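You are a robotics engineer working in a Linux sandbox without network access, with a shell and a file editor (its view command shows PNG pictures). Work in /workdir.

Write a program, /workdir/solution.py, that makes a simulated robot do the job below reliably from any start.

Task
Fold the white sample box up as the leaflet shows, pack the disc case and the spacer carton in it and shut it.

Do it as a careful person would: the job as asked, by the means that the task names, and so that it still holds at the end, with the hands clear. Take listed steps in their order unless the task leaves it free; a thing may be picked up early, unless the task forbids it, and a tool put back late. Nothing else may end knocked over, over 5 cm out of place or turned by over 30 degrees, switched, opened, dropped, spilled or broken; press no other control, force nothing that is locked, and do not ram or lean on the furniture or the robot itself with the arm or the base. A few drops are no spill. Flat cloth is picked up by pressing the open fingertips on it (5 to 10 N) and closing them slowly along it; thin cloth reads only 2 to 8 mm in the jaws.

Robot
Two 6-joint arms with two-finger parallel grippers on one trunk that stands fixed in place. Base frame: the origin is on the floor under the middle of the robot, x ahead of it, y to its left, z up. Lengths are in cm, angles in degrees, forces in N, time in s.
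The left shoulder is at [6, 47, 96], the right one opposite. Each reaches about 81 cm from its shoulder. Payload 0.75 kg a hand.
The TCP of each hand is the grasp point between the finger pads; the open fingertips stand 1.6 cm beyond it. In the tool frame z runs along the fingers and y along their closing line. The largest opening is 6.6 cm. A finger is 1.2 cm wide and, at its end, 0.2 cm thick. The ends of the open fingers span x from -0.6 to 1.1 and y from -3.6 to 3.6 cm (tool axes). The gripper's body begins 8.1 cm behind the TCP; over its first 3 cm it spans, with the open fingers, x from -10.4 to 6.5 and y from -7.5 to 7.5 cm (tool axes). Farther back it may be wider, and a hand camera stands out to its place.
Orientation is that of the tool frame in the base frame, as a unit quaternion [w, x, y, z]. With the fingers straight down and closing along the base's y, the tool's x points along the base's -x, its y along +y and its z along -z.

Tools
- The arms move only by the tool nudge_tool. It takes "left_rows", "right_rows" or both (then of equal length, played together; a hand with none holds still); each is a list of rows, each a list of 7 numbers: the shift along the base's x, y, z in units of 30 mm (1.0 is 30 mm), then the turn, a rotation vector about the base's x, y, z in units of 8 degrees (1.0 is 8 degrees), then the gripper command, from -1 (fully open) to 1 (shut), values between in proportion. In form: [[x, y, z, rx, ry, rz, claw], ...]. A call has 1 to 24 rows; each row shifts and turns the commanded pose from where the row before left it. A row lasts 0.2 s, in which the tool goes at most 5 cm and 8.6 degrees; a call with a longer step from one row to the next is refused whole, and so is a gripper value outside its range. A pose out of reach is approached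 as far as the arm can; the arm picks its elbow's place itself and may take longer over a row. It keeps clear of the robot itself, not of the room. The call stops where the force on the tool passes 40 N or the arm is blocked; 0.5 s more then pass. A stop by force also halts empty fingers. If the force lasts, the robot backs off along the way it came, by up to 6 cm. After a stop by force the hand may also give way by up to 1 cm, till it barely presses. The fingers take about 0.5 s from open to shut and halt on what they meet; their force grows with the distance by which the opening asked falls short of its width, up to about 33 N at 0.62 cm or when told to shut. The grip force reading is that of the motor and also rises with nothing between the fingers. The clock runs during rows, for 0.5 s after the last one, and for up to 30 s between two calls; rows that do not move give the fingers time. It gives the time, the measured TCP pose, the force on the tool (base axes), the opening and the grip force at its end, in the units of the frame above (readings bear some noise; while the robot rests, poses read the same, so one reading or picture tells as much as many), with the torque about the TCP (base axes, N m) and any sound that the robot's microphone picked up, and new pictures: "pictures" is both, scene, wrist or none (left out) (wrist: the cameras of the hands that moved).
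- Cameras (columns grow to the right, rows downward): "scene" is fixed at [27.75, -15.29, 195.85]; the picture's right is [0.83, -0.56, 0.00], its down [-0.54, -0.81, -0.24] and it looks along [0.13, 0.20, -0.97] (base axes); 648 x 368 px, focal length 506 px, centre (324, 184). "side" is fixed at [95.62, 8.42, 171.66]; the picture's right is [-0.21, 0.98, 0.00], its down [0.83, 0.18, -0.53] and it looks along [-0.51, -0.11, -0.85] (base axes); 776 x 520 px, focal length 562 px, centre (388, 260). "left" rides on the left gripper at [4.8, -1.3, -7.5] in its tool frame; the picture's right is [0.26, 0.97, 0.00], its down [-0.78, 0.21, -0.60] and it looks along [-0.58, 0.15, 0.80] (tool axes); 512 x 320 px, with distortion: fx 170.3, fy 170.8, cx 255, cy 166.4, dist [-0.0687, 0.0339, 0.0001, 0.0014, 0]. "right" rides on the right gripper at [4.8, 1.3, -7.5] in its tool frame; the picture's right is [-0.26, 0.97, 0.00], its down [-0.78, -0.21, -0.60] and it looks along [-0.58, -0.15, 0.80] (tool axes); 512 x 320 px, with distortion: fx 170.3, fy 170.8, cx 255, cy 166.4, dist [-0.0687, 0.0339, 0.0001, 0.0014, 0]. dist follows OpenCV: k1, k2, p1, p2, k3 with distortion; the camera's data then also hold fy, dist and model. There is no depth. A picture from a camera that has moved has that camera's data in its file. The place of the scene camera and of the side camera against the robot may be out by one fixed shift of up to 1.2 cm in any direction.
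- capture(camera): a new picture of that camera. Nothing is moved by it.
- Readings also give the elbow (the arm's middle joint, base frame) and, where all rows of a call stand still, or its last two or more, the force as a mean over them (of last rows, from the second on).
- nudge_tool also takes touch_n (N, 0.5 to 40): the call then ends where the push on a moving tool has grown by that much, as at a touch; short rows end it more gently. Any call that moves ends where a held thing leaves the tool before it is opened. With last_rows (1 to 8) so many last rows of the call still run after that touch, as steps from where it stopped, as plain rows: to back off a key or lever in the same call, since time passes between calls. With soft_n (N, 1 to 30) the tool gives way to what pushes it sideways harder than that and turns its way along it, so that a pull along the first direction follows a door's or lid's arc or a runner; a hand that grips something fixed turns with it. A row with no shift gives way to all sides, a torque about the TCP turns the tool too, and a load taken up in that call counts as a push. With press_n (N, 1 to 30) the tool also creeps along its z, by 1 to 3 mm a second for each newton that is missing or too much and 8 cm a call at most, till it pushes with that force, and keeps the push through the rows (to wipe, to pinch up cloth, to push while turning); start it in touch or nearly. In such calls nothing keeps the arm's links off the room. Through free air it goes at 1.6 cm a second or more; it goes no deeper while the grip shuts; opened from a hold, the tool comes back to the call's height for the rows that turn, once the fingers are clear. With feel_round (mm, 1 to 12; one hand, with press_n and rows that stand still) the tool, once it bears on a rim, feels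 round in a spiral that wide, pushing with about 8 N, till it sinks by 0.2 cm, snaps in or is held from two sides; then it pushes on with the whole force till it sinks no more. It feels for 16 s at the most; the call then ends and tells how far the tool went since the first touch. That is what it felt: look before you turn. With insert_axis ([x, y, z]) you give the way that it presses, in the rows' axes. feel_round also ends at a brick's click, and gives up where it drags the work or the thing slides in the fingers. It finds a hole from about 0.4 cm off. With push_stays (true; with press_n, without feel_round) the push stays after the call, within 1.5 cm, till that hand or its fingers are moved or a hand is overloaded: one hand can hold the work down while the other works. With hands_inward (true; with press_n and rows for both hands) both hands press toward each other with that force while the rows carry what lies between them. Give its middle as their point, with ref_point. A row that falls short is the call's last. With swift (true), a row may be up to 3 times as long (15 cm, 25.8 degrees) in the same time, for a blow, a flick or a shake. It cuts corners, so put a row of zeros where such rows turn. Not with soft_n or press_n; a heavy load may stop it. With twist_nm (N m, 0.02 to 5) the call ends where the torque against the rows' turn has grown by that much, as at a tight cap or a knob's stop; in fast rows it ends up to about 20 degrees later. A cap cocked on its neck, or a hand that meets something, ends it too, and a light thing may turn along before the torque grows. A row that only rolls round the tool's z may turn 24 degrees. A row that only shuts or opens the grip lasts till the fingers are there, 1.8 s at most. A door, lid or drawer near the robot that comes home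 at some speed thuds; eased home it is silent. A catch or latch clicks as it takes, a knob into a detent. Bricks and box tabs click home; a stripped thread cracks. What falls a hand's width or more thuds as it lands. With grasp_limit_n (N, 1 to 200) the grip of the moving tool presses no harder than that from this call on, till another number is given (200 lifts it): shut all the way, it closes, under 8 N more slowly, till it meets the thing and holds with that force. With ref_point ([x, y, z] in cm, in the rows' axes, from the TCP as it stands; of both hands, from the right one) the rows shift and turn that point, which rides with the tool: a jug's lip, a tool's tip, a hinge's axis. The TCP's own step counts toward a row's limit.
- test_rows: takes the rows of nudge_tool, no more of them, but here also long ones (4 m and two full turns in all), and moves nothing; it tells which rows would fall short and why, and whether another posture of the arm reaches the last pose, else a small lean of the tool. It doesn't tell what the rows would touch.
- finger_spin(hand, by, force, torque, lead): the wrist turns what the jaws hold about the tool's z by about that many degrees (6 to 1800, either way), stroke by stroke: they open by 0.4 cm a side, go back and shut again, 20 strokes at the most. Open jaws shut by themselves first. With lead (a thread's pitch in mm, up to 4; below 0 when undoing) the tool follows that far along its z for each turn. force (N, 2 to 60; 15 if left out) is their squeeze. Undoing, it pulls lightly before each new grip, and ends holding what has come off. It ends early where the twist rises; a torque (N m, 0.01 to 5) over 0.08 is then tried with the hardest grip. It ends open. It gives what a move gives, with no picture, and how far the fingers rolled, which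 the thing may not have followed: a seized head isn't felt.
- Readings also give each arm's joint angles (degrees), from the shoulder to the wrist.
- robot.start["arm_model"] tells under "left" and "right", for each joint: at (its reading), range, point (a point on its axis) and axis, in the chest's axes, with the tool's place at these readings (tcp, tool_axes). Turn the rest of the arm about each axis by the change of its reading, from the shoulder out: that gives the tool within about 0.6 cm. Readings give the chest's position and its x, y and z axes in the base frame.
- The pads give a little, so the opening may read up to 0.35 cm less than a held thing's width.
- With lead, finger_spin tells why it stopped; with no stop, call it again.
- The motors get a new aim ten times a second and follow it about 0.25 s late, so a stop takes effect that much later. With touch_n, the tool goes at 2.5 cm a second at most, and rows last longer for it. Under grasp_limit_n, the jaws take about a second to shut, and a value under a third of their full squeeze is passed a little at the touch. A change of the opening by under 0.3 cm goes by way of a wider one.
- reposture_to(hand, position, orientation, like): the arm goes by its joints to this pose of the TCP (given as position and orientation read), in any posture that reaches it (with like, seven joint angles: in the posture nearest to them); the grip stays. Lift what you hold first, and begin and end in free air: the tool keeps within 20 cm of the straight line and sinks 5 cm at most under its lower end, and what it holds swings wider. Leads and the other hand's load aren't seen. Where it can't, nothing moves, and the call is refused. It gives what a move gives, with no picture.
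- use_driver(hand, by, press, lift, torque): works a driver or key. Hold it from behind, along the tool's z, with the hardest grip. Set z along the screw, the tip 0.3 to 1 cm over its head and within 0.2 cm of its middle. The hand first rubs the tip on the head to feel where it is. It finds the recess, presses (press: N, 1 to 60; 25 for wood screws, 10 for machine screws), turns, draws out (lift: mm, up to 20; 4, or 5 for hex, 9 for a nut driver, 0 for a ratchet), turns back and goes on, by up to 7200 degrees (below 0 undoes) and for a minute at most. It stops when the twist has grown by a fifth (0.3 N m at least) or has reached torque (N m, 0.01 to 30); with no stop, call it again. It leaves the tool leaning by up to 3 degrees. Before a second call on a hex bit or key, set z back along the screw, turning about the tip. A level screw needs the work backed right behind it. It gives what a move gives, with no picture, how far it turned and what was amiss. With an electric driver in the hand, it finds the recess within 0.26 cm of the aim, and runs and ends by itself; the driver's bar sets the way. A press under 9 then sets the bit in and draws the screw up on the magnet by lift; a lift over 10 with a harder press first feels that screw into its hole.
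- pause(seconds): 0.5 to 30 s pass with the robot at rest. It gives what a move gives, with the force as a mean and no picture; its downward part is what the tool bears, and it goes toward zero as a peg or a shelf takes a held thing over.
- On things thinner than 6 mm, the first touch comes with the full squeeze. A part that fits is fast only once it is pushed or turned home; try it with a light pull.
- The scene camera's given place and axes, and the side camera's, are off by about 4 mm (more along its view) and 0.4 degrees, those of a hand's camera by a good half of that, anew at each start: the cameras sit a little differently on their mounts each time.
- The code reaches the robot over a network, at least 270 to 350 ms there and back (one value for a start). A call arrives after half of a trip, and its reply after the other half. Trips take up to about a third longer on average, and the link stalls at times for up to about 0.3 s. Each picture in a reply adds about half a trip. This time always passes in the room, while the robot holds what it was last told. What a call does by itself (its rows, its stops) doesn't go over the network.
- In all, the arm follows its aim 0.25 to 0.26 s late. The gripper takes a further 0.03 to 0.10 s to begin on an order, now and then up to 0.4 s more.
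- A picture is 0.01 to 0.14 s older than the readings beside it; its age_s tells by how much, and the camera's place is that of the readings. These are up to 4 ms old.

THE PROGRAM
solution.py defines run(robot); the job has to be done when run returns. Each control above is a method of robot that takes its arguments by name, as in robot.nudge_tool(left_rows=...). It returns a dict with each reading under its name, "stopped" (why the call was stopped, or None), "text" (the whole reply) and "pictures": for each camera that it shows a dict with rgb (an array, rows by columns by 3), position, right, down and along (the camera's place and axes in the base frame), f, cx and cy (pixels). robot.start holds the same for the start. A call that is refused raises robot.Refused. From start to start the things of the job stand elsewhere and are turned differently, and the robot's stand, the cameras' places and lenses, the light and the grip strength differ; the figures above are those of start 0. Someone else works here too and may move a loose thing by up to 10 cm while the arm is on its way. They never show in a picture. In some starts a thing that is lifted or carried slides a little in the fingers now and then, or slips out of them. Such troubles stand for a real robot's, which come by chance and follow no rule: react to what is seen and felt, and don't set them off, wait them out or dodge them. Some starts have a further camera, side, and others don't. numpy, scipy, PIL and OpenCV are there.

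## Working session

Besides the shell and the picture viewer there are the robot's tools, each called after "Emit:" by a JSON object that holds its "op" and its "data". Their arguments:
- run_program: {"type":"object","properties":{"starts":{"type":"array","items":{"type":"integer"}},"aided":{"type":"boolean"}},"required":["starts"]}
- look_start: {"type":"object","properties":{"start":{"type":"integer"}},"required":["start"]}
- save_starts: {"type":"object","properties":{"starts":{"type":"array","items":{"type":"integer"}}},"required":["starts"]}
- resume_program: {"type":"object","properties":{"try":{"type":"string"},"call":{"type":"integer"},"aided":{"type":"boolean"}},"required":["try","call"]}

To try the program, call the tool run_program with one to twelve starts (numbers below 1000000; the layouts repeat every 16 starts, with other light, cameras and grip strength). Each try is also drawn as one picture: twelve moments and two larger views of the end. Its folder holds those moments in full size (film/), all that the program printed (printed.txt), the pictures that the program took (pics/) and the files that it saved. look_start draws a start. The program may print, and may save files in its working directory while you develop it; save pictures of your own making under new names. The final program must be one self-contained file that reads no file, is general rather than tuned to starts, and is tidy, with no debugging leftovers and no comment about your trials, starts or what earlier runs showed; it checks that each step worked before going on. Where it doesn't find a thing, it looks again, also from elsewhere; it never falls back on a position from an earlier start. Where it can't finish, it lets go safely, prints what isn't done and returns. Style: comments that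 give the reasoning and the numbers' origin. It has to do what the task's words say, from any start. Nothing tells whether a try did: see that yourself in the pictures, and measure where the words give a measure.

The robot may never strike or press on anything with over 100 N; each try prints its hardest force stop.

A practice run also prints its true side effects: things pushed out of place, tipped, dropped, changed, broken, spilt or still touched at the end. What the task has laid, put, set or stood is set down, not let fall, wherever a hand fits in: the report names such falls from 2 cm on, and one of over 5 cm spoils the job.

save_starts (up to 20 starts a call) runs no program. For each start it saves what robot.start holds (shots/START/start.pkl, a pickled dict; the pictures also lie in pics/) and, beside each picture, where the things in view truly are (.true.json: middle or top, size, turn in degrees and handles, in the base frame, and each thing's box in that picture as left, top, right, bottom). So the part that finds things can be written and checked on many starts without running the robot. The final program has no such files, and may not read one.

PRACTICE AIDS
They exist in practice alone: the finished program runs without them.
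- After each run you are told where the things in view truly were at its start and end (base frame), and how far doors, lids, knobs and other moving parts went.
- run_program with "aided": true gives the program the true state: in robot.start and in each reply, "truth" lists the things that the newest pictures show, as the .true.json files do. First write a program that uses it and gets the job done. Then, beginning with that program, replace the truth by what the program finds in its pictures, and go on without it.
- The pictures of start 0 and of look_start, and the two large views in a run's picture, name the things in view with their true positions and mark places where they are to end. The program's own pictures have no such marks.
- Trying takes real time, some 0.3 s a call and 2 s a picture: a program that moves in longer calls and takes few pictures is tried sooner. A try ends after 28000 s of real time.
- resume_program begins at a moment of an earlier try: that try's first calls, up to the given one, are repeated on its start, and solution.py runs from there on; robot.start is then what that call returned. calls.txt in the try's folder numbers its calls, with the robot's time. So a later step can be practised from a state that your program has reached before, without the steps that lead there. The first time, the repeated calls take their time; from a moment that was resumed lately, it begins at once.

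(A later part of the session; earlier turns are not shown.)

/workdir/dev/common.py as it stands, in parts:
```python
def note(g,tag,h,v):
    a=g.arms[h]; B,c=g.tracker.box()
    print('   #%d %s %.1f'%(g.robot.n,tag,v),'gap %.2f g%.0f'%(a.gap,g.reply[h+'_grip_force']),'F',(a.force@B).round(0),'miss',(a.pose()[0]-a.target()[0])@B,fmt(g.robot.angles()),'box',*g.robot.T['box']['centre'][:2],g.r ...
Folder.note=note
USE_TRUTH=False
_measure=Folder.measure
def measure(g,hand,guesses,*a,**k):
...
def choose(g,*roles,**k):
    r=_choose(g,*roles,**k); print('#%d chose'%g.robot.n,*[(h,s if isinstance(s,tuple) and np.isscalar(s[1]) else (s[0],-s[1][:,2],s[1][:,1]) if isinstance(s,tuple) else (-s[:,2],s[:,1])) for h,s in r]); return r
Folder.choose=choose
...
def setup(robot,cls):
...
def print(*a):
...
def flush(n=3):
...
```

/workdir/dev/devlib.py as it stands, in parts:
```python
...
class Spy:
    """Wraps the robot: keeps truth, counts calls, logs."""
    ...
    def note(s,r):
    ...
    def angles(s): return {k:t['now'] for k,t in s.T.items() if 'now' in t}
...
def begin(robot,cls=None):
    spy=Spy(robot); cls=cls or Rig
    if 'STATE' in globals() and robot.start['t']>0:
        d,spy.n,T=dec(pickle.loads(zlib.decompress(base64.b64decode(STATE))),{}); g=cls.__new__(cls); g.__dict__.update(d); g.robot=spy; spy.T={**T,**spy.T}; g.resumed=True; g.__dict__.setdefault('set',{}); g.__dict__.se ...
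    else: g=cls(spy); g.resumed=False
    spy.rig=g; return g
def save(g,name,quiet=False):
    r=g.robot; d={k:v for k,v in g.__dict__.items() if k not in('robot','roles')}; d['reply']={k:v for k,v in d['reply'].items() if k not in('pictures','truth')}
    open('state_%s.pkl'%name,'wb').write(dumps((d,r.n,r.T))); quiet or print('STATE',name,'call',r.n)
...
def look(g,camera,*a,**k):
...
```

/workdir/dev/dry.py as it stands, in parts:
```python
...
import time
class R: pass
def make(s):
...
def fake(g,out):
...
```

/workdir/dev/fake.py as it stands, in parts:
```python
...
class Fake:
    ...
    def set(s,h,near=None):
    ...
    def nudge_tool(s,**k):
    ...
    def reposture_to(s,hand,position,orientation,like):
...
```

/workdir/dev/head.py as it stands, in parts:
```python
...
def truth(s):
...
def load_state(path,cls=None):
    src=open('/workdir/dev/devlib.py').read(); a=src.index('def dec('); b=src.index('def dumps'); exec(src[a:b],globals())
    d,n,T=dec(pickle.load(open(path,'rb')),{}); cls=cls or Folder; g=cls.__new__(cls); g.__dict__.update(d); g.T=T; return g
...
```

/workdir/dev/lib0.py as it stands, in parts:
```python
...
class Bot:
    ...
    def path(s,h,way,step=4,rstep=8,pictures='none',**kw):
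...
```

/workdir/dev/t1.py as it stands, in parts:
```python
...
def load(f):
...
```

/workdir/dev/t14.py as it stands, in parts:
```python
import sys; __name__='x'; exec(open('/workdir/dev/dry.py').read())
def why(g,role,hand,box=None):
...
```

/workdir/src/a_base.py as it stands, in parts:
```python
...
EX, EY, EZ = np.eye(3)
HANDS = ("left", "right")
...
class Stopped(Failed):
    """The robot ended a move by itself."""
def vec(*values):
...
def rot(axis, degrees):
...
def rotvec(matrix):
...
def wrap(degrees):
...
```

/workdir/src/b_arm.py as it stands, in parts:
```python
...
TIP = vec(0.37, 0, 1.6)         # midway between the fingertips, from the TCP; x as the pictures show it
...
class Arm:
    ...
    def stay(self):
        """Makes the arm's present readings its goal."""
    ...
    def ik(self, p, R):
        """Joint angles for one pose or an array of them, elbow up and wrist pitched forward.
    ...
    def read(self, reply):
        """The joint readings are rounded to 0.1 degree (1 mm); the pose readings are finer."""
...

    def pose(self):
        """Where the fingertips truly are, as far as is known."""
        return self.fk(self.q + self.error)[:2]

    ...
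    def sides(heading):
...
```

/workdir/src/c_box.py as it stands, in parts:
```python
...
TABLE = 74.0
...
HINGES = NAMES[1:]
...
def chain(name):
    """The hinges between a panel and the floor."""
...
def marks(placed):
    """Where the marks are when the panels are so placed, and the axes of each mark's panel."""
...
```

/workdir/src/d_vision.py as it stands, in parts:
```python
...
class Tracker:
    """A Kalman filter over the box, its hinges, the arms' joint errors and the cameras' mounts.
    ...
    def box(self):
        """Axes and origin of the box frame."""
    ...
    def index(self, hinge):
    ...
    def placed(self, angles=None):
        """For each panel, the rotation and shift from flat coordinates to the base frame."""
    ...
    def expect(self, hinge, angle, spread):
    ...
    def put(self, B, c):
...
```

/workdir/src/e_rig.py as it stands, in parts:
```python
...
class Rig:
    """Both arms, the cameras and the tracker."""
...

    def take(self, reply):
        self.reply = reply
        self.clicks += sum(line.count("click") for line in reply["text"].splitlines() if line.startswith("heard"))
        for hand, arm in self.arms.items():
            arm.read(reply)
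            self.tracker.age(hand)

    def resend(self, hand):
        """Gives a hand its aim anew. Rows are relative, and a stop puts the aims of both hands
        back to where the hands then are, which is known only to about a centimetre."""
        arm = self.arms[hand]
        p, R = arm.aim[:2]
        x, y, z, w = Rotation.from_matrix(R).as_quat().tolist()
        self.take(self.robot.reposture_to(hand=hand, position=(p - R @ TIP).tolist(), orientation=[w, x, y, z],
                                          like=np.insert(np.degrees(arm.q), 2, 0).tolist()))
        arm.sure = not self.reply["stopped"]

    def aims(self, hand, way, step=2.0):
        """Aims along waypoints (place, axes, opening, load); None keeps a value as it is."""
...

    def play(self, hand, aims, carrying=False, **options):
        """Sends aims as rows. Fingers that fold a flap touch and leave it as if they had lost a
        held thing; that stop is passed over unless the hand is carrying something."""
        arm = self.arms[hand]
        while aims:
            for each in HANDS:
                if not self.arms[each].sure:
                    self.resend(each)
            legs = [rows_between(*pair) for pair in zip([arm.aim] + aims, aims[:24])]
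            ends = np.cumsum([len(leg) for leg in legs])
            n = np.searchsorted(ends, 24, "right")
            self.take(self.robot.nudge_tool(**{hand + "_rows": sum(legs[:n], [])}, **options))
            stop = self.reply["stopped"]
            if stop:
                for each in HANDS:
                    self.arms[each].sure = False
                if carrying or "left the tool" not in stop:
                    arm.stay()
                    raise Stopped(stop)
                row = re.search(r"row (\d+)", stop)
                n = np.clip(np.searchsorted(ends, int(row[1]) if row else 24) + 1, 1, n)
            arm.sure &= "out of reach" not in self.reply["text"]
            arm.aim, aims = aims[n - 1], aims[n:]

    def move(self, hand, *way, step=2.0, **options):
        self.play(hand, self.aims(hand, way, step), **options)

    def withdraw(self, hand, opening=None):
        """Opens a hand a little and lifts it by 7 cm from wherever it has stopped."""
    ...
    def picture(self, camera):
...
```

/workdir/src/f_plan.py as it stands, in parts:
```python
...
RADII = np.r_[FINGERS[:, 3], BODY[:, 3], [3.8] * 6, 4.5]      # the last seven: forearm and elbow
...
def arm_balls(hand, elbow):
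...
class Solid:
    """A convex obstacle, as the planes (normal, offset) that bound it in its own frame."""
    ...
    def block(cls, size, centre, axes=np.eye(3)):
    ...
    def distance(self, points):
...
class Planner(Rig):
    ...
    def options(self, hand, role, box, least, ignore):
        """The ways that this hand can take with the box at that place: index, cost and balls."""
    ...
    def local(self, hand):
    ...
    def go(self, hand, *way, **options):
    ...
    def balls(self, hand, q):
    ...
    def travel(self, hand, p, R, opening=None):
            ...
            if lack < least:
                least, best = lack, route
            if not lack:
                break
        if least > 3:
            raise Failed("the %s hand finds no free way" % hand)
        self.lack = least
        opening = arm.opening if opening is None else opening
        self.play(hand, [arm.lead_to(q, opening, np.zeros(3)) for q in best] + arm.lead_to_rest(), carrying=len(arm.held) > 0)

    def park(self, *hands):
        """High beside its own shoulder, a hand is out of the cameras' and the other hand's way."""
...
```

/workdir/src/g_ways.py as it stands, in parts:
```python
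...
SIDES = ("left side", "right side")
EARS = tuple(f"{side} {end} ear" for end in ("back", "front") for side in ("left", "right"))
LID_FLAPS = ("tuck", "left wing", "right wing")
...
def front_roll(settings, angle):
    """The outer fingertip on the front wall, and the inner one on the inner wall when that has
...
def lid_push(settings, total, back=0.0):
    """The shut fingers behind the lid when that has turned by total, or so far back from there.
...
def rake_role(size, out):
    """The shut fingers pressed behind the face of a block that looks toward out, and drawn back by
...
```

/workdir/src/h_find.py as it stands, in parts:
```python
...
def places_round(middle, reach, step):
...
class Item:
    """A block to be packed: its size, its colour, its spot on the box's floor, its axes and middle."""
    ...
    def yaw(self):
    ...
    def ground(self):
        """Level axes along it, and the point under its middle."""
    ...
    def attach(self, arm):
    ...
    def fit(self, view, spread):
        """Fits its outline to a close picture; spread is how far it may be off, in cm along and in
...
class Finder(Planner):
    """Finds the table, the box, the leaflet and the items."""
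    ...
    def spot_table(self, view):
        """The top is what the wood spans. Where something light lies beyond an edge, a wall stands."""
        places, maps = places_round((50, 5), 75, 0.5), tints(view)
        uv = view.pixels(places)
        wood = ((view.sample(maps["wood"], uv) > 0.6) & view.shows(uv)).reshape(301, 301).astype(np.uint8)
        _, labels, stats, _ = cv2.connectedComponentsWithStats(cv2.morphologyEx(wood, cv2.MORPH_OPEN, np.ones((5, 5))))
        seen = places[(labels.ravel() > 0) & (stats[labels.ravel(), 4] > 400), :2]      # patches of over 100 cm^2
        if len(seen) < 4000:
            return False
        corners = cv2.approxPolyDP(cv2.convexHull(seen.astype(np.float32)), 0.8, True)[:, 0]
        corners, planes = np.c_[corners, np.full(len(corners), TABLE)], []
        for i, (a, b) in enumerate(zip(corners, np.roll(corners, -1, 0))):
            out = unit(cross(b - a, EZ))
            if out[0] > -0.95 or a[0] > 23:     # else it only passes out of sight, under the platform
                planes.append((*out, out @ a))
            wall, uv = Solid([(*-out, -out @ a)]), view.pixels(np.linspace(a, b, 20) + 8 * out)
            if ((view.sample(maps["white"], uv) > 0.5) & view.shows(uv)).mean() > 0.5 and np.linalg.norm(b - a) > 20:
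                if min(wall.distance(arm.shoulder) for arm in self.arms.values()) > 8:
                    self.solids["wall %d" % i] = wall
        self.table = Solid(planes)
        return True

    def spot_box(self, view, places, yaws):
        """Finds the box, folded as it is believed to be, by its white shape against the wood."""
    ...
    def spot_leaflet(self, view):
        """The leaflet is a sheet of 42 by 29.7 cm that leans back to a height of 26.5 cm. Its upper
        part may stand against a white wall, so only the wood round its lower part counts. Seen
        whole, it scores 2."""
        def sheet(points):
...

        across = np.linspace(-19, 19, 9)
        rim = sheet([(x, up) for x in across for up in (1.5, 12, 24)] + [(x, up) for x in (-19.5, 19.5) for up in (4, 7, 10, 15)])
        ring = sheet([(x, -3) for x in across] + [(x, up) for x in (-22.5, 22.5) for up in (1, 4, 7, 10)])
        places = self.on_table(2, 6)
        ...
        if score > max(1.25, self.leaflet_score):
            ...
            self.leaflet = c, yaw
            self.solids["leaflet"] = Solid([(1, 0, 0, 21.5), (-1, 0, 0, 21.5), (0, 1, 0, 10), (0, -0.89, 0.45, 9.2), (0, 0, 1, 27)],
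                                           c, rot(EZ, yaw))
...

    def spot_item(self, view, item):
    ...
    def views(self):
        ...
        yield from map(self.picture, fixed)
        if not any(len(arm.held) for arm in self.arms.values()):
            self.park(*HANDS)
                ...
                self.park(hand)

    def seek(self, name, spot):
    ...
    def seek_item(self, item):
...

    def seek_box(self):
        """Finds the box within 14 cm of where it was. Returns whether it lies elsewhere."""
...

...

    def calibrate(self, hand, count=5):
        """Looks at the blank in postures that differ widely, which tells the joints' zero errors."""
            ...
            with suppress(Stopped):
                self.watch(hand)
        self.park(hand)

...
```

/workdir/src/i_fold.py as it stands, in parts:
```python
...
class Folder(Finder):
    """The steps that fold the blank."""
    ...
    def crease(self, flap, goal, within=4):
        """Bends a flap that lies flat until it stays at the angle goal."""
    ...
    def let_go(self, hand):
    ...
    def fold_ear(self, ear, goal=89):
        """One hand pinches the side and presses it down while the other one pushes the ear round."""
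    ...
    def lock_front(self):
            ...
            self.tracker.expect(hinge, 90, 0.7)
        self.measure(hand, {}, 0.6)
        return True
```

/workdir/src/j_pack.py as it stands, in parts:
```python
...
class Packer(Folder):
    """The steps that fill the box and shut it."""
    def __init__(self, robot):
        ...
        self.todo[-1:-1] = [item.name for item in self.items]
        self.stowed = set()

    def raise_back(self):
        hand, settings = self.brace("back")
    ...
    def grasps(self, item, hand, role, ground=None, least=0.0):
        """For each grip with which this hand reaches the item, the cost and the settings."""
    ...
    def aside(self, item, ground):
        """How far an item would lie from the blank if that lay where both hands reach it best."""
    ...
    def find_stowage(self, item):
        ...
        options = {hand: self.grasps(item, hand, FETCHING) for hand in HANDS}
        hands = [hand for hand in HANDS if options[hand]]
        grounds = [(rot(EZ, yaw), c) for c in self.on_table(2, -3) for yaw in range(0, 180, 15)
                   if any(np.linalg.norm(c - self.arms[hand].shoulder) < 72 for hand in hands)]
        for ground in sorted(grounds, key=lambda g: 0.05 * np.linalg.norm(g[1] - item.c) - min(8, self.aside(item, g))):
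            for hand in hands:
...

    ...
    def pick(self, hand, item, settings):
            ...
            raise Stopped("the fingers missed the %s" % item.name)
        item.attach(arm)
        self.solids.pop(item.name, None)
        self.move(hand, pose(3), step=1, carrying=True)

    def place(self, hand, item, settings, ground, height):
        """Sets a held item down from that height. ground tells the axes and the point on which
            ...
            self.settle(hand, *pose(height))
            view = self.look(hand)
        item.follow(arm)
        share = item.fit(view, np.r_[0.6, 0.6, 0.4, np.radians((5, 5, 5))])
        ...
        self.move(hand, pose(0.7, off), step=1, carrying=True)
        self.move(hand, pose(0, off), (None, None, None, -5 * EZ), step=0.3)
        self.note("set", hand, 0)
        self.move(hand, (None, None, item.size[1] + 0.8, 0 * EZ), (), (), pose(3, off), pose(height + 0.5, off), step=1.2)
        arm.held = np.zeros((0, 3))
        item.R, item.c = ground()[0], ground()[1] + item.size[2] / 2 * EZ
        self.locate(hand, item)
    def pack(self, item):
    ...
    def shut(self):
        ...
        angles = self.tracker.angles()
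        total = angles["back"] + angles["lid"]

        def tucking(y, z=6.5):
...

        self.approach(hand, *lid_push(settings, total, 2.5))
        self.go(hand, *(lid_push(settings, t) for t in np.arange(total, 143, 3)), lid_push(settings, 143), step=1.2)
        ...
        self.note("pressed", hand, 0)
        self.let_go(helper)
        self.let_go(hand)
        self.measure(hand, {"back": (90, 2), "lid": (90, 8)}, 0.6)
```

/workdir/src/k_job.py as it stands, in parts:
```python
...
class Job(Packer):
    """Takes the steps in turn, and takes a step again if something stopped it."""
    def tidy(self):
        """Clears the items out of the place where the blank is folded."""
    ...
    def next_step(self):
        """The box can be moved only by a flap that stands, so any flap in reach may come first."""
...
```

```bash
cd /workdir; python dev/t18.py 4:0; python - <<'E'
import sys; sys.argv=sys.argv[:1]; __name__='x'; exec(open('/workdir/dev/dry.py').read())
g=make(4); it=g.items[0]; B,c=it.ground(); g.tracker.put(rot(EZ,44),vec(50,-4,74))
for k in HINGES: g.tracker.expect(k,{'back':40,'lid':0}.get(k,90),1)
print(g.grasps(it,'left',FETCHING), g.aside(it,it.ground()))
E
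```

```text
4 disc case [64.8 14.3 74. ] -39.0
   left ((-26, 0, 10), 0) {'j1': 0.0, 'leaflet': -1.3}
   right ((-14, 0, 10), 0) {'reach': -21.2, 'j1': -3.3, 'j2': 0.5, 'platform': 0.6, 'leaflet': 0.3}
 out [0.63 0.78 0.  ] [(0, [0, 0]), (0, [1, 0]), (0, [5, 0]), (0, [9, 0])]
{} 2.127100790840821Traceback (most recent call last):
  File "/workdir/dev/t18.py", line 10, in <module>
    if (B@out)@unit(c-g.arms[h].shoulder)>0.3: why(g,rake_role(it.size,out,7),h,(B,c))
                                                     ~~~~~~~~~^^^^^^^^^^^^^^^
TypeError: rake_role() takes 2 positional arguments but 3 were given
```

```bash
cd /workdir; python - <<'E'
import sys; sys.argv=sys.argv[:1]; exec(open('/workdir/dev/t14.py').read())
g=make(4); it=g.items[0]; B,c=it.ground(); g.solids.pop(it.name); print(c,B[:,1])
for p in (4,7,10):
    e=B,c-p*B@EY; rim=g.rim(it,e); print(p,g.table.distance(rim).max(),{n:round(s.distance(rim+EZ).min(),1) for n,s in g.solids.items()},cdist(rim[:,:2],marks(g.tracker.placed())[0][:,:2]).min())
for out in (EY,-EY,EX,-EX):
    r=rake_role(it.size,out); print(out,[(lambda o:(len(o[0]),o[1][:1]))(g.options(h,r,(B,c),0,())) for h in HANDS])
arm=g.arms['left']; role=FETCHING
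q,elbow,reach=arm.ik(role.p@B.T+c,B@role.R); balls=arm_balls(role.balls@B.T+c,elbow); D=g.solids['leaflet'].distance(balls)-RADII
for i in np.flatnonzero((q[:,:,1].max(1)<np.radians(67.2))&(reach.min(1)>.7)): 
    if D[i].min()>-2: print(role.settings[i],D[i].min(1),D[i].argmin(1))
E
```

```text
[64.8 14.3 74. ] [0.63 0.78 0.  ]
4 -12.298729371364075 {'platform': np.float64(35.6), 'column': np.float64(44.6), 'wall 0': np.float64(31.8), 'wall 2': np.float64(25.6), 'wall 4': np.float64(81.1), 'leaflet': np.float64(3.6), 'spacer carton': np.float64(9.8)} 2.4724186710986302
7 -14.383198351753833 {'platform': np.float64(33.7), 'column': np.float64(42.7), 'wall 0': np.float64(31.5), 'wall 2': np.float64(28.6), 'wall 4': np.float64(81.4), 'leaflet': np.float64(4.3), 'spacer carton': np.float64(7.6)} 0.1257853629011026
10 -16.467667332143606 {'platform': np.float64(31.8), 'column': np.float64(40.8), 'wall 0': np.float64(31.2), 'wall 2': np.float64(31.6), 'wall 4': np.float64(81.7), 'leaflet': np.float64(5.1), 'spacer carton': np.float64(5.4)} 0.33184925239384616
[0. 1. 0.] [(0, array([], dtype=float64)), (0, array([], dtype=float64))]
[-0. -1. -0.] [(0, array([], dtype=float64)), (0, array([], dtype=float64))]
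[1. 0. 0.] [(0, array([], dtype=float64)), (0, array([], dtype=float64))]
[-1. -0. -0.] [(0, array([], dtype=float64)), (0, array([], dtype=float64))]
((-26, 0, 0), 0) [-0.8  -1.23] [11 12]
((-26, 0, 10), 0) [-0.51 -0.51] [11 11]
((-38, 0, 10), 0) [-1.8 -1.8] [11 11]
```

```bash
cd /workdir; python - <<'E'
def sub(f,a,b):
    s=open(f).read(); assert s.count(a)>=1,(f,a); open(f,'w').write(s.replace(a,b))
f='src/h_find.py'
sub(f,"[(x, up) for x in (-19.5, 19.5) for up in (4, 7, 10, 15)]","[(x, up) for x in (-20.5, -19.5, 19.5, 20.5) for up in (4, 9, 15)]")
sub(f,"[(x, up) for x in (-22.5, 22.5) for up in (1, 4, 7, 10)]","[(x, up) for x in (-22.5, -21.5, 21.5, 22.5) for up in (1, 5, 9)]")
sub(f,"[(1, 0, 0, 21.5), (-1, 0, 0, 21.5),","[(1, 0, 0, 20.4), (-1, 0, 0, 20.4),")
E
python - <<'E'
import sys; sys.argv=sys.argv[:1]; __name__='x'; exec(open('/workdir/dev/dry.py').read())
for s in range(16):
    g=make(s); T={**truth(s),**truth(s+16)}['leaflet']; print(s,'%.2f'%g.leaflet_score,((g.leaflet[0]-T['centre'])@rot(EZ,T['yaw']))[:2].round(1),'%.0f'%wrap(g.leaflet[1]-T['yaw']),end=' | ')
E
python dev/dry.py all 4
python - <<'E'
exec(open('/workdir/dev/head.py').read())
import os
g=load_state('runs/056_start5/state_packed.pkl'); print([os.path.basename(f) for f in sorted(glob.glob('runs/056_start5/state_*'))])
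print(open('runs/056_start5/printed.txt').read()[-1500:])
E
```

```text
0 1.67 [0.9 0.1] 0 | 1 1.77 [-1.5 -1.2] 0 | 2 1.72 [ 1.7 -0.4] 0 | 3 1.34 [0.8 0.9] 0 | 4 1.78 [0.7 0.4] 0 | 4: <spac r (14, 0, 0)->61,-32,0 a8> [left back ear: r 40,-4,23 n6] [front: r 38,-2,23 n2] [left wing: r 50,-2,44 n3] <disc l (-26, 0, 10)->33,68,105 a26> [disc case: r 46,-0,30 n2] <disc l (0, 0, 0)> <spac r (-18, 0, 0)> 21s
['state_1011.pkl', 'state_1031.pkl', 'state_1101.pkl', 'state_774.pkl', 'state_788.pkl', 'state_805.pkl', 'state_819.pkl', 'state_836.pkl', 'state_850.pkl', 'state_870.pkl', 'state_889.pkl', 'state_903.pkl', 'state_916.pkl', 'state_927.pkl', 'state_946.pkl', 'state_958.pkl', 'state_back.pkl', 'state_front.pkl', 'state_packed.pkl']
inner=104 top=75 LBE=90 LS=90 front=90 back=52 RFE=90 LW=90 LFE=90 lid=54 RBE=99 RS=90 tuck=40 RW=93
Traceback (most recent call last):
  File "<stdin>", line 3, in <module>
KeyError: 'leaflet'
```

```bash
cd /workdir; python - <<'E'
def sub(f,a,b):
    s=open(f).read(); assert s.count(a)>=1,(f,a); open(f,'w').write(s.replace(a,b))
f='src/e_rig.py'
sub(f,"def play(self, hand, aims, carrying=False, **options):","def play(self, hand, aims, **options):")
sub(f,"""            self.take(self.robot.nudge_tool(**{hand + "_rows": sum(legs[:n], [])}, **options))
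""","""            self.call("nudge_tool", **{hand + "_rows": sum(legs[:n], [])}, **options)
""")
sub(f,"if carrying or \"left","if len(arm.held) or \"left")
sub(f,"""            arm.aim, aims = aims[n - 1], aims[n:]
""","""            arm.aim, aims = aims[n - 1], aims[n:]
            if len(arm.held) and not arm.grips():
                arm.stay()
                raise Stopped("the %s hand has lost what it held" % hand)
""")
sub(f,"""    def take(self, reply):
        self.reply = reply
""","""    def call(self, control, **arguments):
        try:
            self.reply = reply = getattr(self.robot, control)(**arguments)
        except self.robot.Refused as refusal:
            for arm in self.arms.values():
                arm.stay()
                arm.sure = False
            raise Stopped(str(refusal)) from refusal
""")
sub(f,"""        self.take(self.robot.reposture_to(hand=hand, position=(p - R @ TIP).tolist(), orientation=[w, x, y, z],
                                          like=np.insert(np.degrees(arm.q), 2, 0).tolist()))
""","""        self.call("reposture_to", hand=hand, position=(p - R @ TIP).tolist(), orientation=[w, x, y, z],
                  like=np.insert(np.degrees(arm.q), 2, 0).tolist())
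""")
sub('src/b_arm.py',"""    def pose(self):""","""    def grips(self):
        return self.gap > self.opening + 0.3

    def pose(self):""")
sub('src/f_plan.py',", carrying=len(arm.held) > 0)",")")
import re
for f in ('src/i_fold.py','src/j_pack.py'):
    s=open(f).read(); s=re.sub(r'self\.take\(self\.robot\.pause\(seconds=(\w+)\)\)',r'self.call("pause", seconds=\1)',s); s=s.replace(", carrying=True",""); open(f,'w').write(s)
f='src/j_pack.py'
sub(f,"""        self.move(hand, pose(0, off), (None, None, None, -5 * EZ), step=0.3)
""","""        arm.held, self.carried = np.zeros((0, 3)), None
        self.move(hand, pose(0, off), (None, None, None, -5 * EZ), step=0.3)
""")
sub(f,"""        arm.held = np.zeros((0, 3))
        item.R, item.c = ground""","""        item.R, item.c = ground""")
sub(f,"""        item.attach(arm)
        self.solids.pop(item.name, None)
""","""        item.attach(arm)
        origin = item.ground()
        self.carried = hand, item, settings, lambda: origin, 4      # how to put it back
        self.solids.pop(item.name, None)
""")
sub(f,"        self.stowed = set()\n","        self.stowed = set()\n        self.carried = None\n")
sub(f,"min(8, self.aside(item, g))","min(far, self.aside(item, g))")
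sub(f,"""        hands = [hand for hand in HANDS if options[hand]]
""","""        hands, far = [hand for hand in HANDS if options[hand]], 8 if "front" in self.todo else 0
""")
sub(f,"""        total = angles["back"] + angles["lid"]
""","""        total = min(87, angles["back"] + angles["lid"])
""")
sub(f,"""*lid_push(settings, total, 2.5))""","""*lid_push(settings, total, 2.5 + 3 * (angles["lid"] > 25)))""")
sub(f,"""        self.measure(hand, {"back": (90, 2), "lid": (90, 8)}, 0.6)""","""        self.measure(hand, {"back": (90, 2), "lid": (90, 3)}, 0.6)
        if self.fit[0] < 0.6 or self.tracker.angles()["lid"] < 86:
            self.measure(hand, {"back": (55, 10), "lid": (53, 12)}, 1)      # as it springs back
            raise Stopped("the lid has not stayed shut")""")
f='src/i_fold.py'
sub(f,"""            self.look(hand)
            if np.linalg.norm(self.local(hand)[0] - p) < 0.35""","""            self.watch(hand)
            if np.linalg.norm(self.local(hand)[0] - p) < 0.35""")
sub(f,"""        self.let_go(helper)
        p, R, _ = front_roll(settings, 180)""","""        self.go(hand, (None, None, 0), (), (), (), (None, None, 1.02), (), (), (None, None, 1.35), ())     # for the second tab
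        self.let_go(helper)
        p, R, _ = front_roll(settings, 180)""")
sub(f,"""            return False
        for hinge""","""            raise Stopped("the front wall's tabs have not clicked home")
        for hinge""")
sub(f,"""        self.measure(hand, {}, 0.6)
        return True""","""        self.measure(hand, {}, 0.6)""")
f='src/h_find.py'
sub(f,"if not any(len(arm.held) for arm in self.arms.values()):","if not any(len(arm.held) or arm.load.any() for arm in self.arms.values()):")
s=open(f).read(); a=s.index('    def seek_box('); b=s.index('    def calibrate')
s=s[:a]+'''    def spot_box_nearby(self, view):
        yaws = np.degrees(self.tracker.x[3]) + np.arange(-48, 49, 6)
        return self.spot_box(view, places_round(self.tracker.box()[1], 14, 2), yaws)

    def watch(self, hand):
        """A look at the box with a hand's camera. If that fits badly, the scene camera tells
        whether the box is still where it was."""
        self.look(hand)
        share, (B, c) = self.fit[0], self.tracker.box()
        if share < 0.7:
            view = self.look("scene")
            if self.fit[0] < 0.75 and not self.spot_box_nearby(view) and not share:
                raise Stopped("the box is not where it was")
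            if np.linalg.norm(self.tracker.box()[1] - c) + 15 * np.linalg.norm(rotvec(B.T @ self.tracker.box()[0])) > 2.5:
                raise Stopped("the box has moved")

'''+s[b:]
open(f,'w').write(s)
E
cat >> src/k_job.py <<'E'

    def glance(self):
        """Someone may have moved an item."""
        view = self.picture("scene")
        for item in self.loose:
            before = item.c
            if self.spot_item(view, item) and np.linalg.norm(item.c - before) > 3:
                self.stowed.discard(item.name)

    def perform(self, step):
        # The front wall locks only between upright sides. The tuck has to meet the front wall
        # from outside, so it stays short of square.
        goals = {**dict.fromkeys(SIDES, (94, 4)), "inner": (90, 4), **dict.fromkeys(LID_FLAPS, (92, 4)), "tuck": (80, 3)}
        if step in goals:
            self.crease(step, *goals[step])
        elif step in EARS:
            self.fold_ear(step)
        elif step in ("raise", "front", "back", "lid"):
            {"raise": self.raise_front, "front": self.lock_front, "back": self.raise_back, "lid": self.shut}[step]()
        else:
            self.pack(next(item for item in self.items if item.name == step))

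    def free_hands(self):
        """Puts back what a hand still carries, and lifts the hands off the work. Returns those."""
        if self.carried and self.arms[self.carried[0]].grips():
            with suppress(Stopped):
                self.place(*self.carried)
        self.carried = None
        low = [hand for hand, arm in self.arms.items() if arm.pose()[0][2] < TABLE + 22]
        for arm in self.arms.values():
            arm.held = np.zeros((0, 3))
        for hand in sorted(low, key=lambda h: self.arms[h].load[2], reverse=True):
            with suppress(Stopped):
                self.withdraw(hand)
        return low

    def recover(self, step):
        """After a stop, nothing is taken for granted that the step may have changed."""
        hinges = {"raise": ("front", "inner"), "front": ("front", "top", "inner"), "back": ("back",), "lid": ("back", "lid")}
        hinges = hinges.get(step, chain(step) if step in EARS else [step] * (step in HINGES))
        guesses = {hinge: (self.tracker.angles()[hinge], 12) for hinge in hinges}
        for hand in sorted(self.free_hands(), key=lambda h: np.linalg.norm(self.local(h)[0]))[:1]:
            self.measure(hand, guesses, 1.0)
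        self.park(*HANDS)
        self.look("scene")
        if self.fit[0] < 0.75:
            self.seek("box", self.spot_box_nearby)
        for item in self.loose:
            self.seek_item(item)

    def work(self):
        stops = 0
        while self.todo:
            step = None
            try:
                if stops:
                    self.recover(stopped_at)
                self.glance()
                self.tidy()
                step = self.next_step()
                self.perform(step)
                self.todo.remove(step)
                stops = 0
            except Stopped as stop:
                self.note("STOP " + str(stop), "left", stops)
                stops, stopped_at = stops + 1, step
                if stops > 5:
                    raise
        self.park(*HANDS)
E
cat > dev/e.py <<'E'
_perform=Job.perform
def perform(g,step):
    save(g,step.replace(' ','_'),True); n=g.robot.n; print('==== #%d'%n,step); _perform(g,step); DONE.append('%s %d'%(''.join(w[0] for w in step.split()) if ' ' in step else step,g.robot.n-n))
Job.perform=perform
_reloc=Folder.relocate
def reloc(g,steps):
    _reloc(g,steps); DONE.append('[%.0f,%.0f,%.0f]'%(*g.tracker.x[:2],np.degrees(g.tracker.x[3])))
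Folder.relocate=reloc
_rec=Job.recover
def rec(g,step):
    DONE.append('STOP@%d'%g.robot.n); _rec(g,step)
Job.recover=rec
DONE=[]
LIMIT=1700
class Enough(Exception): pass
_call=Rig.call
def call(g,*a,**k):
    if g.robot.n>LIMIT: raise Enough('limit')
    return _call(g,*a,**k)
Rig.call=call
def run(robot):
    g=None
    try:
        g=setup(robot,Job); g.work()
    except (Failed,Enough) as e: print('FAILED #%d'%g.robot.n if g else 'FAILED',e)
    except Exception:
        import traceback; print(traceback.format_exc()[-190:])
        print(traceback.format_exc()); print(traceback.format_exc()[-190:])
    finally:
        builtins.print(' '.join(DONE)); flush(1)
E
python - <<'E'
f='/workdir/dev/devlib.py'; s=open(f).read()
s=s.replace("if k not in('robot','roles')}","if k not in('robot','roles','carried')}").replace("g.resumed=True;","g.resumed=True; g.carried=None;")
open(f,'w').write(s)
f='/workdir/dev/common.py'; s=open(f).read()
s=s.replace("""def note(g,tag,h,v):
    a=g.arms[h]; B,c=g.tracker.box()
""","""def note(g,tag,h,v):
    a=g.arms[h]; B,c=g.tracker.box()
    if tag.startswith(('located','in hand','set','gripped')): print('   #%d'%g.robot.n,tag,'%.1f'%v,'gap %.2f'%a.gap,*[(it.name[:4],it.c-g.robot.T[it.name]['centre'],round((it.yaw()-g.robot.T[it.name]['yaw']+90)%180-90),g.robot.T[it.name]['tilt']) for it in g.items if it.name in g.robot.T and np.linalg.norm(it.c-a.pose()[0])<12]); return
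    if 'box' not in g.robot.T: print('   #%d %s %.1f'%(g.robot.n,tag,v),'gap %.2f'%a.gap); return
""")
s=s.replace("print('#%d chose'%g.robot.n,*[(h,s if isinstance(s,tuple) and np.isscalar(s[1]) else (s[0],-s[1][:,2],s[1][:,1]) if isinstance(s,tuple) else (-s[:,2],s[:,1])) for h,s in r])","print('#%d chose'%g.robot.n,*[(h,s if isinstance(s,tuple) and np.isscalar(s[1]) else (s[0],-s[1][:,2].round(2),s[1][:,1].round(2)) if isinstance(s,tuple) else (-s[:,2].round(2),s[:,1].round(2))) for h,s in r])")
open(f,'w').write(s)
E
grep -n "Refused" src/*.py | head; sed -i 's/class R: pass/class R: Refused=KeyError/' dev/dry.py; cat dev/fake.py | head -40; dev/build.sh
```

```text
src/e_rig.py:17:        except self.robot.Refused as refusal:
# kinematic dry run of solution.py: python dev/fake.py START [angle]
import sys,json,pickle,os,copy
src=open('/workdir/solution.py').read(); exec(src)
s=int(sys.argv[1]); st=pickle.load(open(f'/workdir/shots/{s%16}/start.pkl','rb')); st['truth']=sum((json.load(open(f'/workdir/shots/{s%16}/pics/000_{c}.true.json'))['things'] for c in st['pictures']),[])
os.makedirs('/tmp/fake',exist_ok=True); os.chdir('/tmp/fake')
class Fake:
    class Refused(Exception): pass
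    def __init__(s):
        s.start=st; s.r={k:v for k,v in st.items() if k not in('pictures','truth')}; s.a={h:Arm(h,st) for h in HANDS}; s.c={h:s.a[h].fk(s.a[h].q)[:2] for h in HANDS}; s.q={h:s.a[h].q for h in HANDS}
    def set(s,h,near=None):
        a=s.a[h]; p,R=s.c[h]; q,_,sp=a.ik(p,R)
        if sp<0 or (q<a.limits[:,0]).any() or (q>a.limits[:,1]).any(): print('FAKE: out of reach',h,q); return
        s.q[h]=q; q=q-a.slack(q)[0]; p,R,_=a.fk(q); x,y,z,w=Rotation.from_matrix(R).as_quat()
        s.r.update({h+'_position':p-R@TIP,h+'_orientation':[w,x,y,z],h+'_joint angles':np.insert(np.degrees(q),2,0)})
    def out(s,**k):
        s.r['t']+=1
        for t in st['truth']:
            if 'now' in t and len(sys.argv)>2: t['now']=float(sys.argv[2])
        return dict(s.r,stopped=None,text='t:',truth=st['truth'],**{'pictures':{},**k})
    def nudge_tool(s,**k):
        for h in HANDS:
            for row in k.get(h+'_rows',[]):
                assert len(k[h+'_rows'])<=24 and np.linalg.norm(row[:3])<=5/3 and np.linalg.norm(row[3:6])<=8.6/8
                p,R=s.c[h]; R1=turn(np.radians(row[3:6])*8)@R; s.c[h]=p-R@TIP+3*np.array(row[:3])+R1@TIP,R1; s.set(h); s.r[h+'_opening']=3.3*(1-row[6])
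        return s.out()
    def reposture_to(s,hand,position,orientation,like):
        R=Rotation.from_quat(np.roll(orientation,-1)).as_matrix(); s.c[hand]=np.array(position)+R@TIP,R; s.set(hand,np.radians(like)[JOINTS]); return s.out()
    def pause(s,seconds): return s.out()
    def capture(s,camera): return s.out(pictures={camera:st['pictures'][camera]})
Tracker.update=lambda s,v:(setattr(s,'last',([],[],0)),s.aim(v),(1.,100))[2]
Tracker.find_fingers=lambda s,v:None
def fm(g,hand,guesses,*a,**k):
    for n,(v,sd) in guesses.items(): g.tracker.expect(n,max(v,g.tracker.angles()[n]+25) if v<50 else v,1)
    print('measured',{n:round(g.tracker.angles()[n]) for n in guesses})
Folder.measure=fm; Folder.note=lambda *a:None
Folder.level=lambda g,h,f,p,t,pr:t
run(Fake())
```

```bash
cd /workdir; python - <<'E'
f='dev/fake.py'; s=open(f).read()
s=s.replace("s.r[h+'_opening']=3.3*(1-row[6])","o=3.3*(1-row[6]); s.r[h+'_opening']=o+.8 if min(abs(o-4.4),abs(o-4))<1e-6 else max(o,.2)")
s=s.replace("text='t:'","text='heard click'").replace("Folder.level=lambda g,h,f,p,t,pr:t","""Folder.level=lambda g,h,f,p,t:t
Item.fit=lambda s,v,sp:1.
_up=Tracker.update
def sb(g,v,*a):
    T={t['name']:t for t in st['truth']}['white sample box']; g.tracker.put(rot(EZ,T['yaw']),vec(*T['centre'])); return True
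Finder.spot_box=sb
def si(g,v,it):
    if it.c is None:
        T={t['name']:t for t in st['truth']+json.load(open(f'/workdir/shots/{s%16+16}/pics/000_scene.true.json'))['things']}[it.name]; it.c=vec(*T['centre']); it.R=rot(EZ,T['yaw'])
    g.solids[it.name]=Solid.block(it.size,it.c,it.R); return True
Finder.spot_item=si
_rake=Packer.rake
def rk(g,it,h,se): it.c=it.c-3*it.R@se[2]; _rake(g,it,h,se)
Packer.rake=rk
Spy.note=lambda s,r:None
save=lambda *a:None
LIMIT=3000""").replace("max(v,g.tracker.angles()[n]+25) if v<50 else v,1)","v if n in('front','back') or v>50 or 'ear' in n else max(v,g.tracker.angles()[n]+25),1)")
open(f,'w').write(s)
E
(python dev/fake.py 1 > /tmp/a.txt 2>&1; grep -c lack /tmp/fake/out.txt; grep "lack\|STOP\|FAKE" /tmp/fake/out.txt | head -20; tail -3 /tmp/a.txt | cut -c1-600)
```

```text
0
FAKE: out of reach right [0.53 1.24 0.52 0.47 1.43 1.65]
FAKE: out of reach right [0.53 1.24 0.52 0.47 1.43 1.65]
ls 43 rs 42 [41,-6,23] lbe 22 rbe 15 lfe 16 rfe 16 inner 43 raise 13 [39,-4,16] front 50 tuck 32 [49,-4,37] lw 41 rw 32 back 17 dc 17 sc 49 lid 24
   #545 heard click
```

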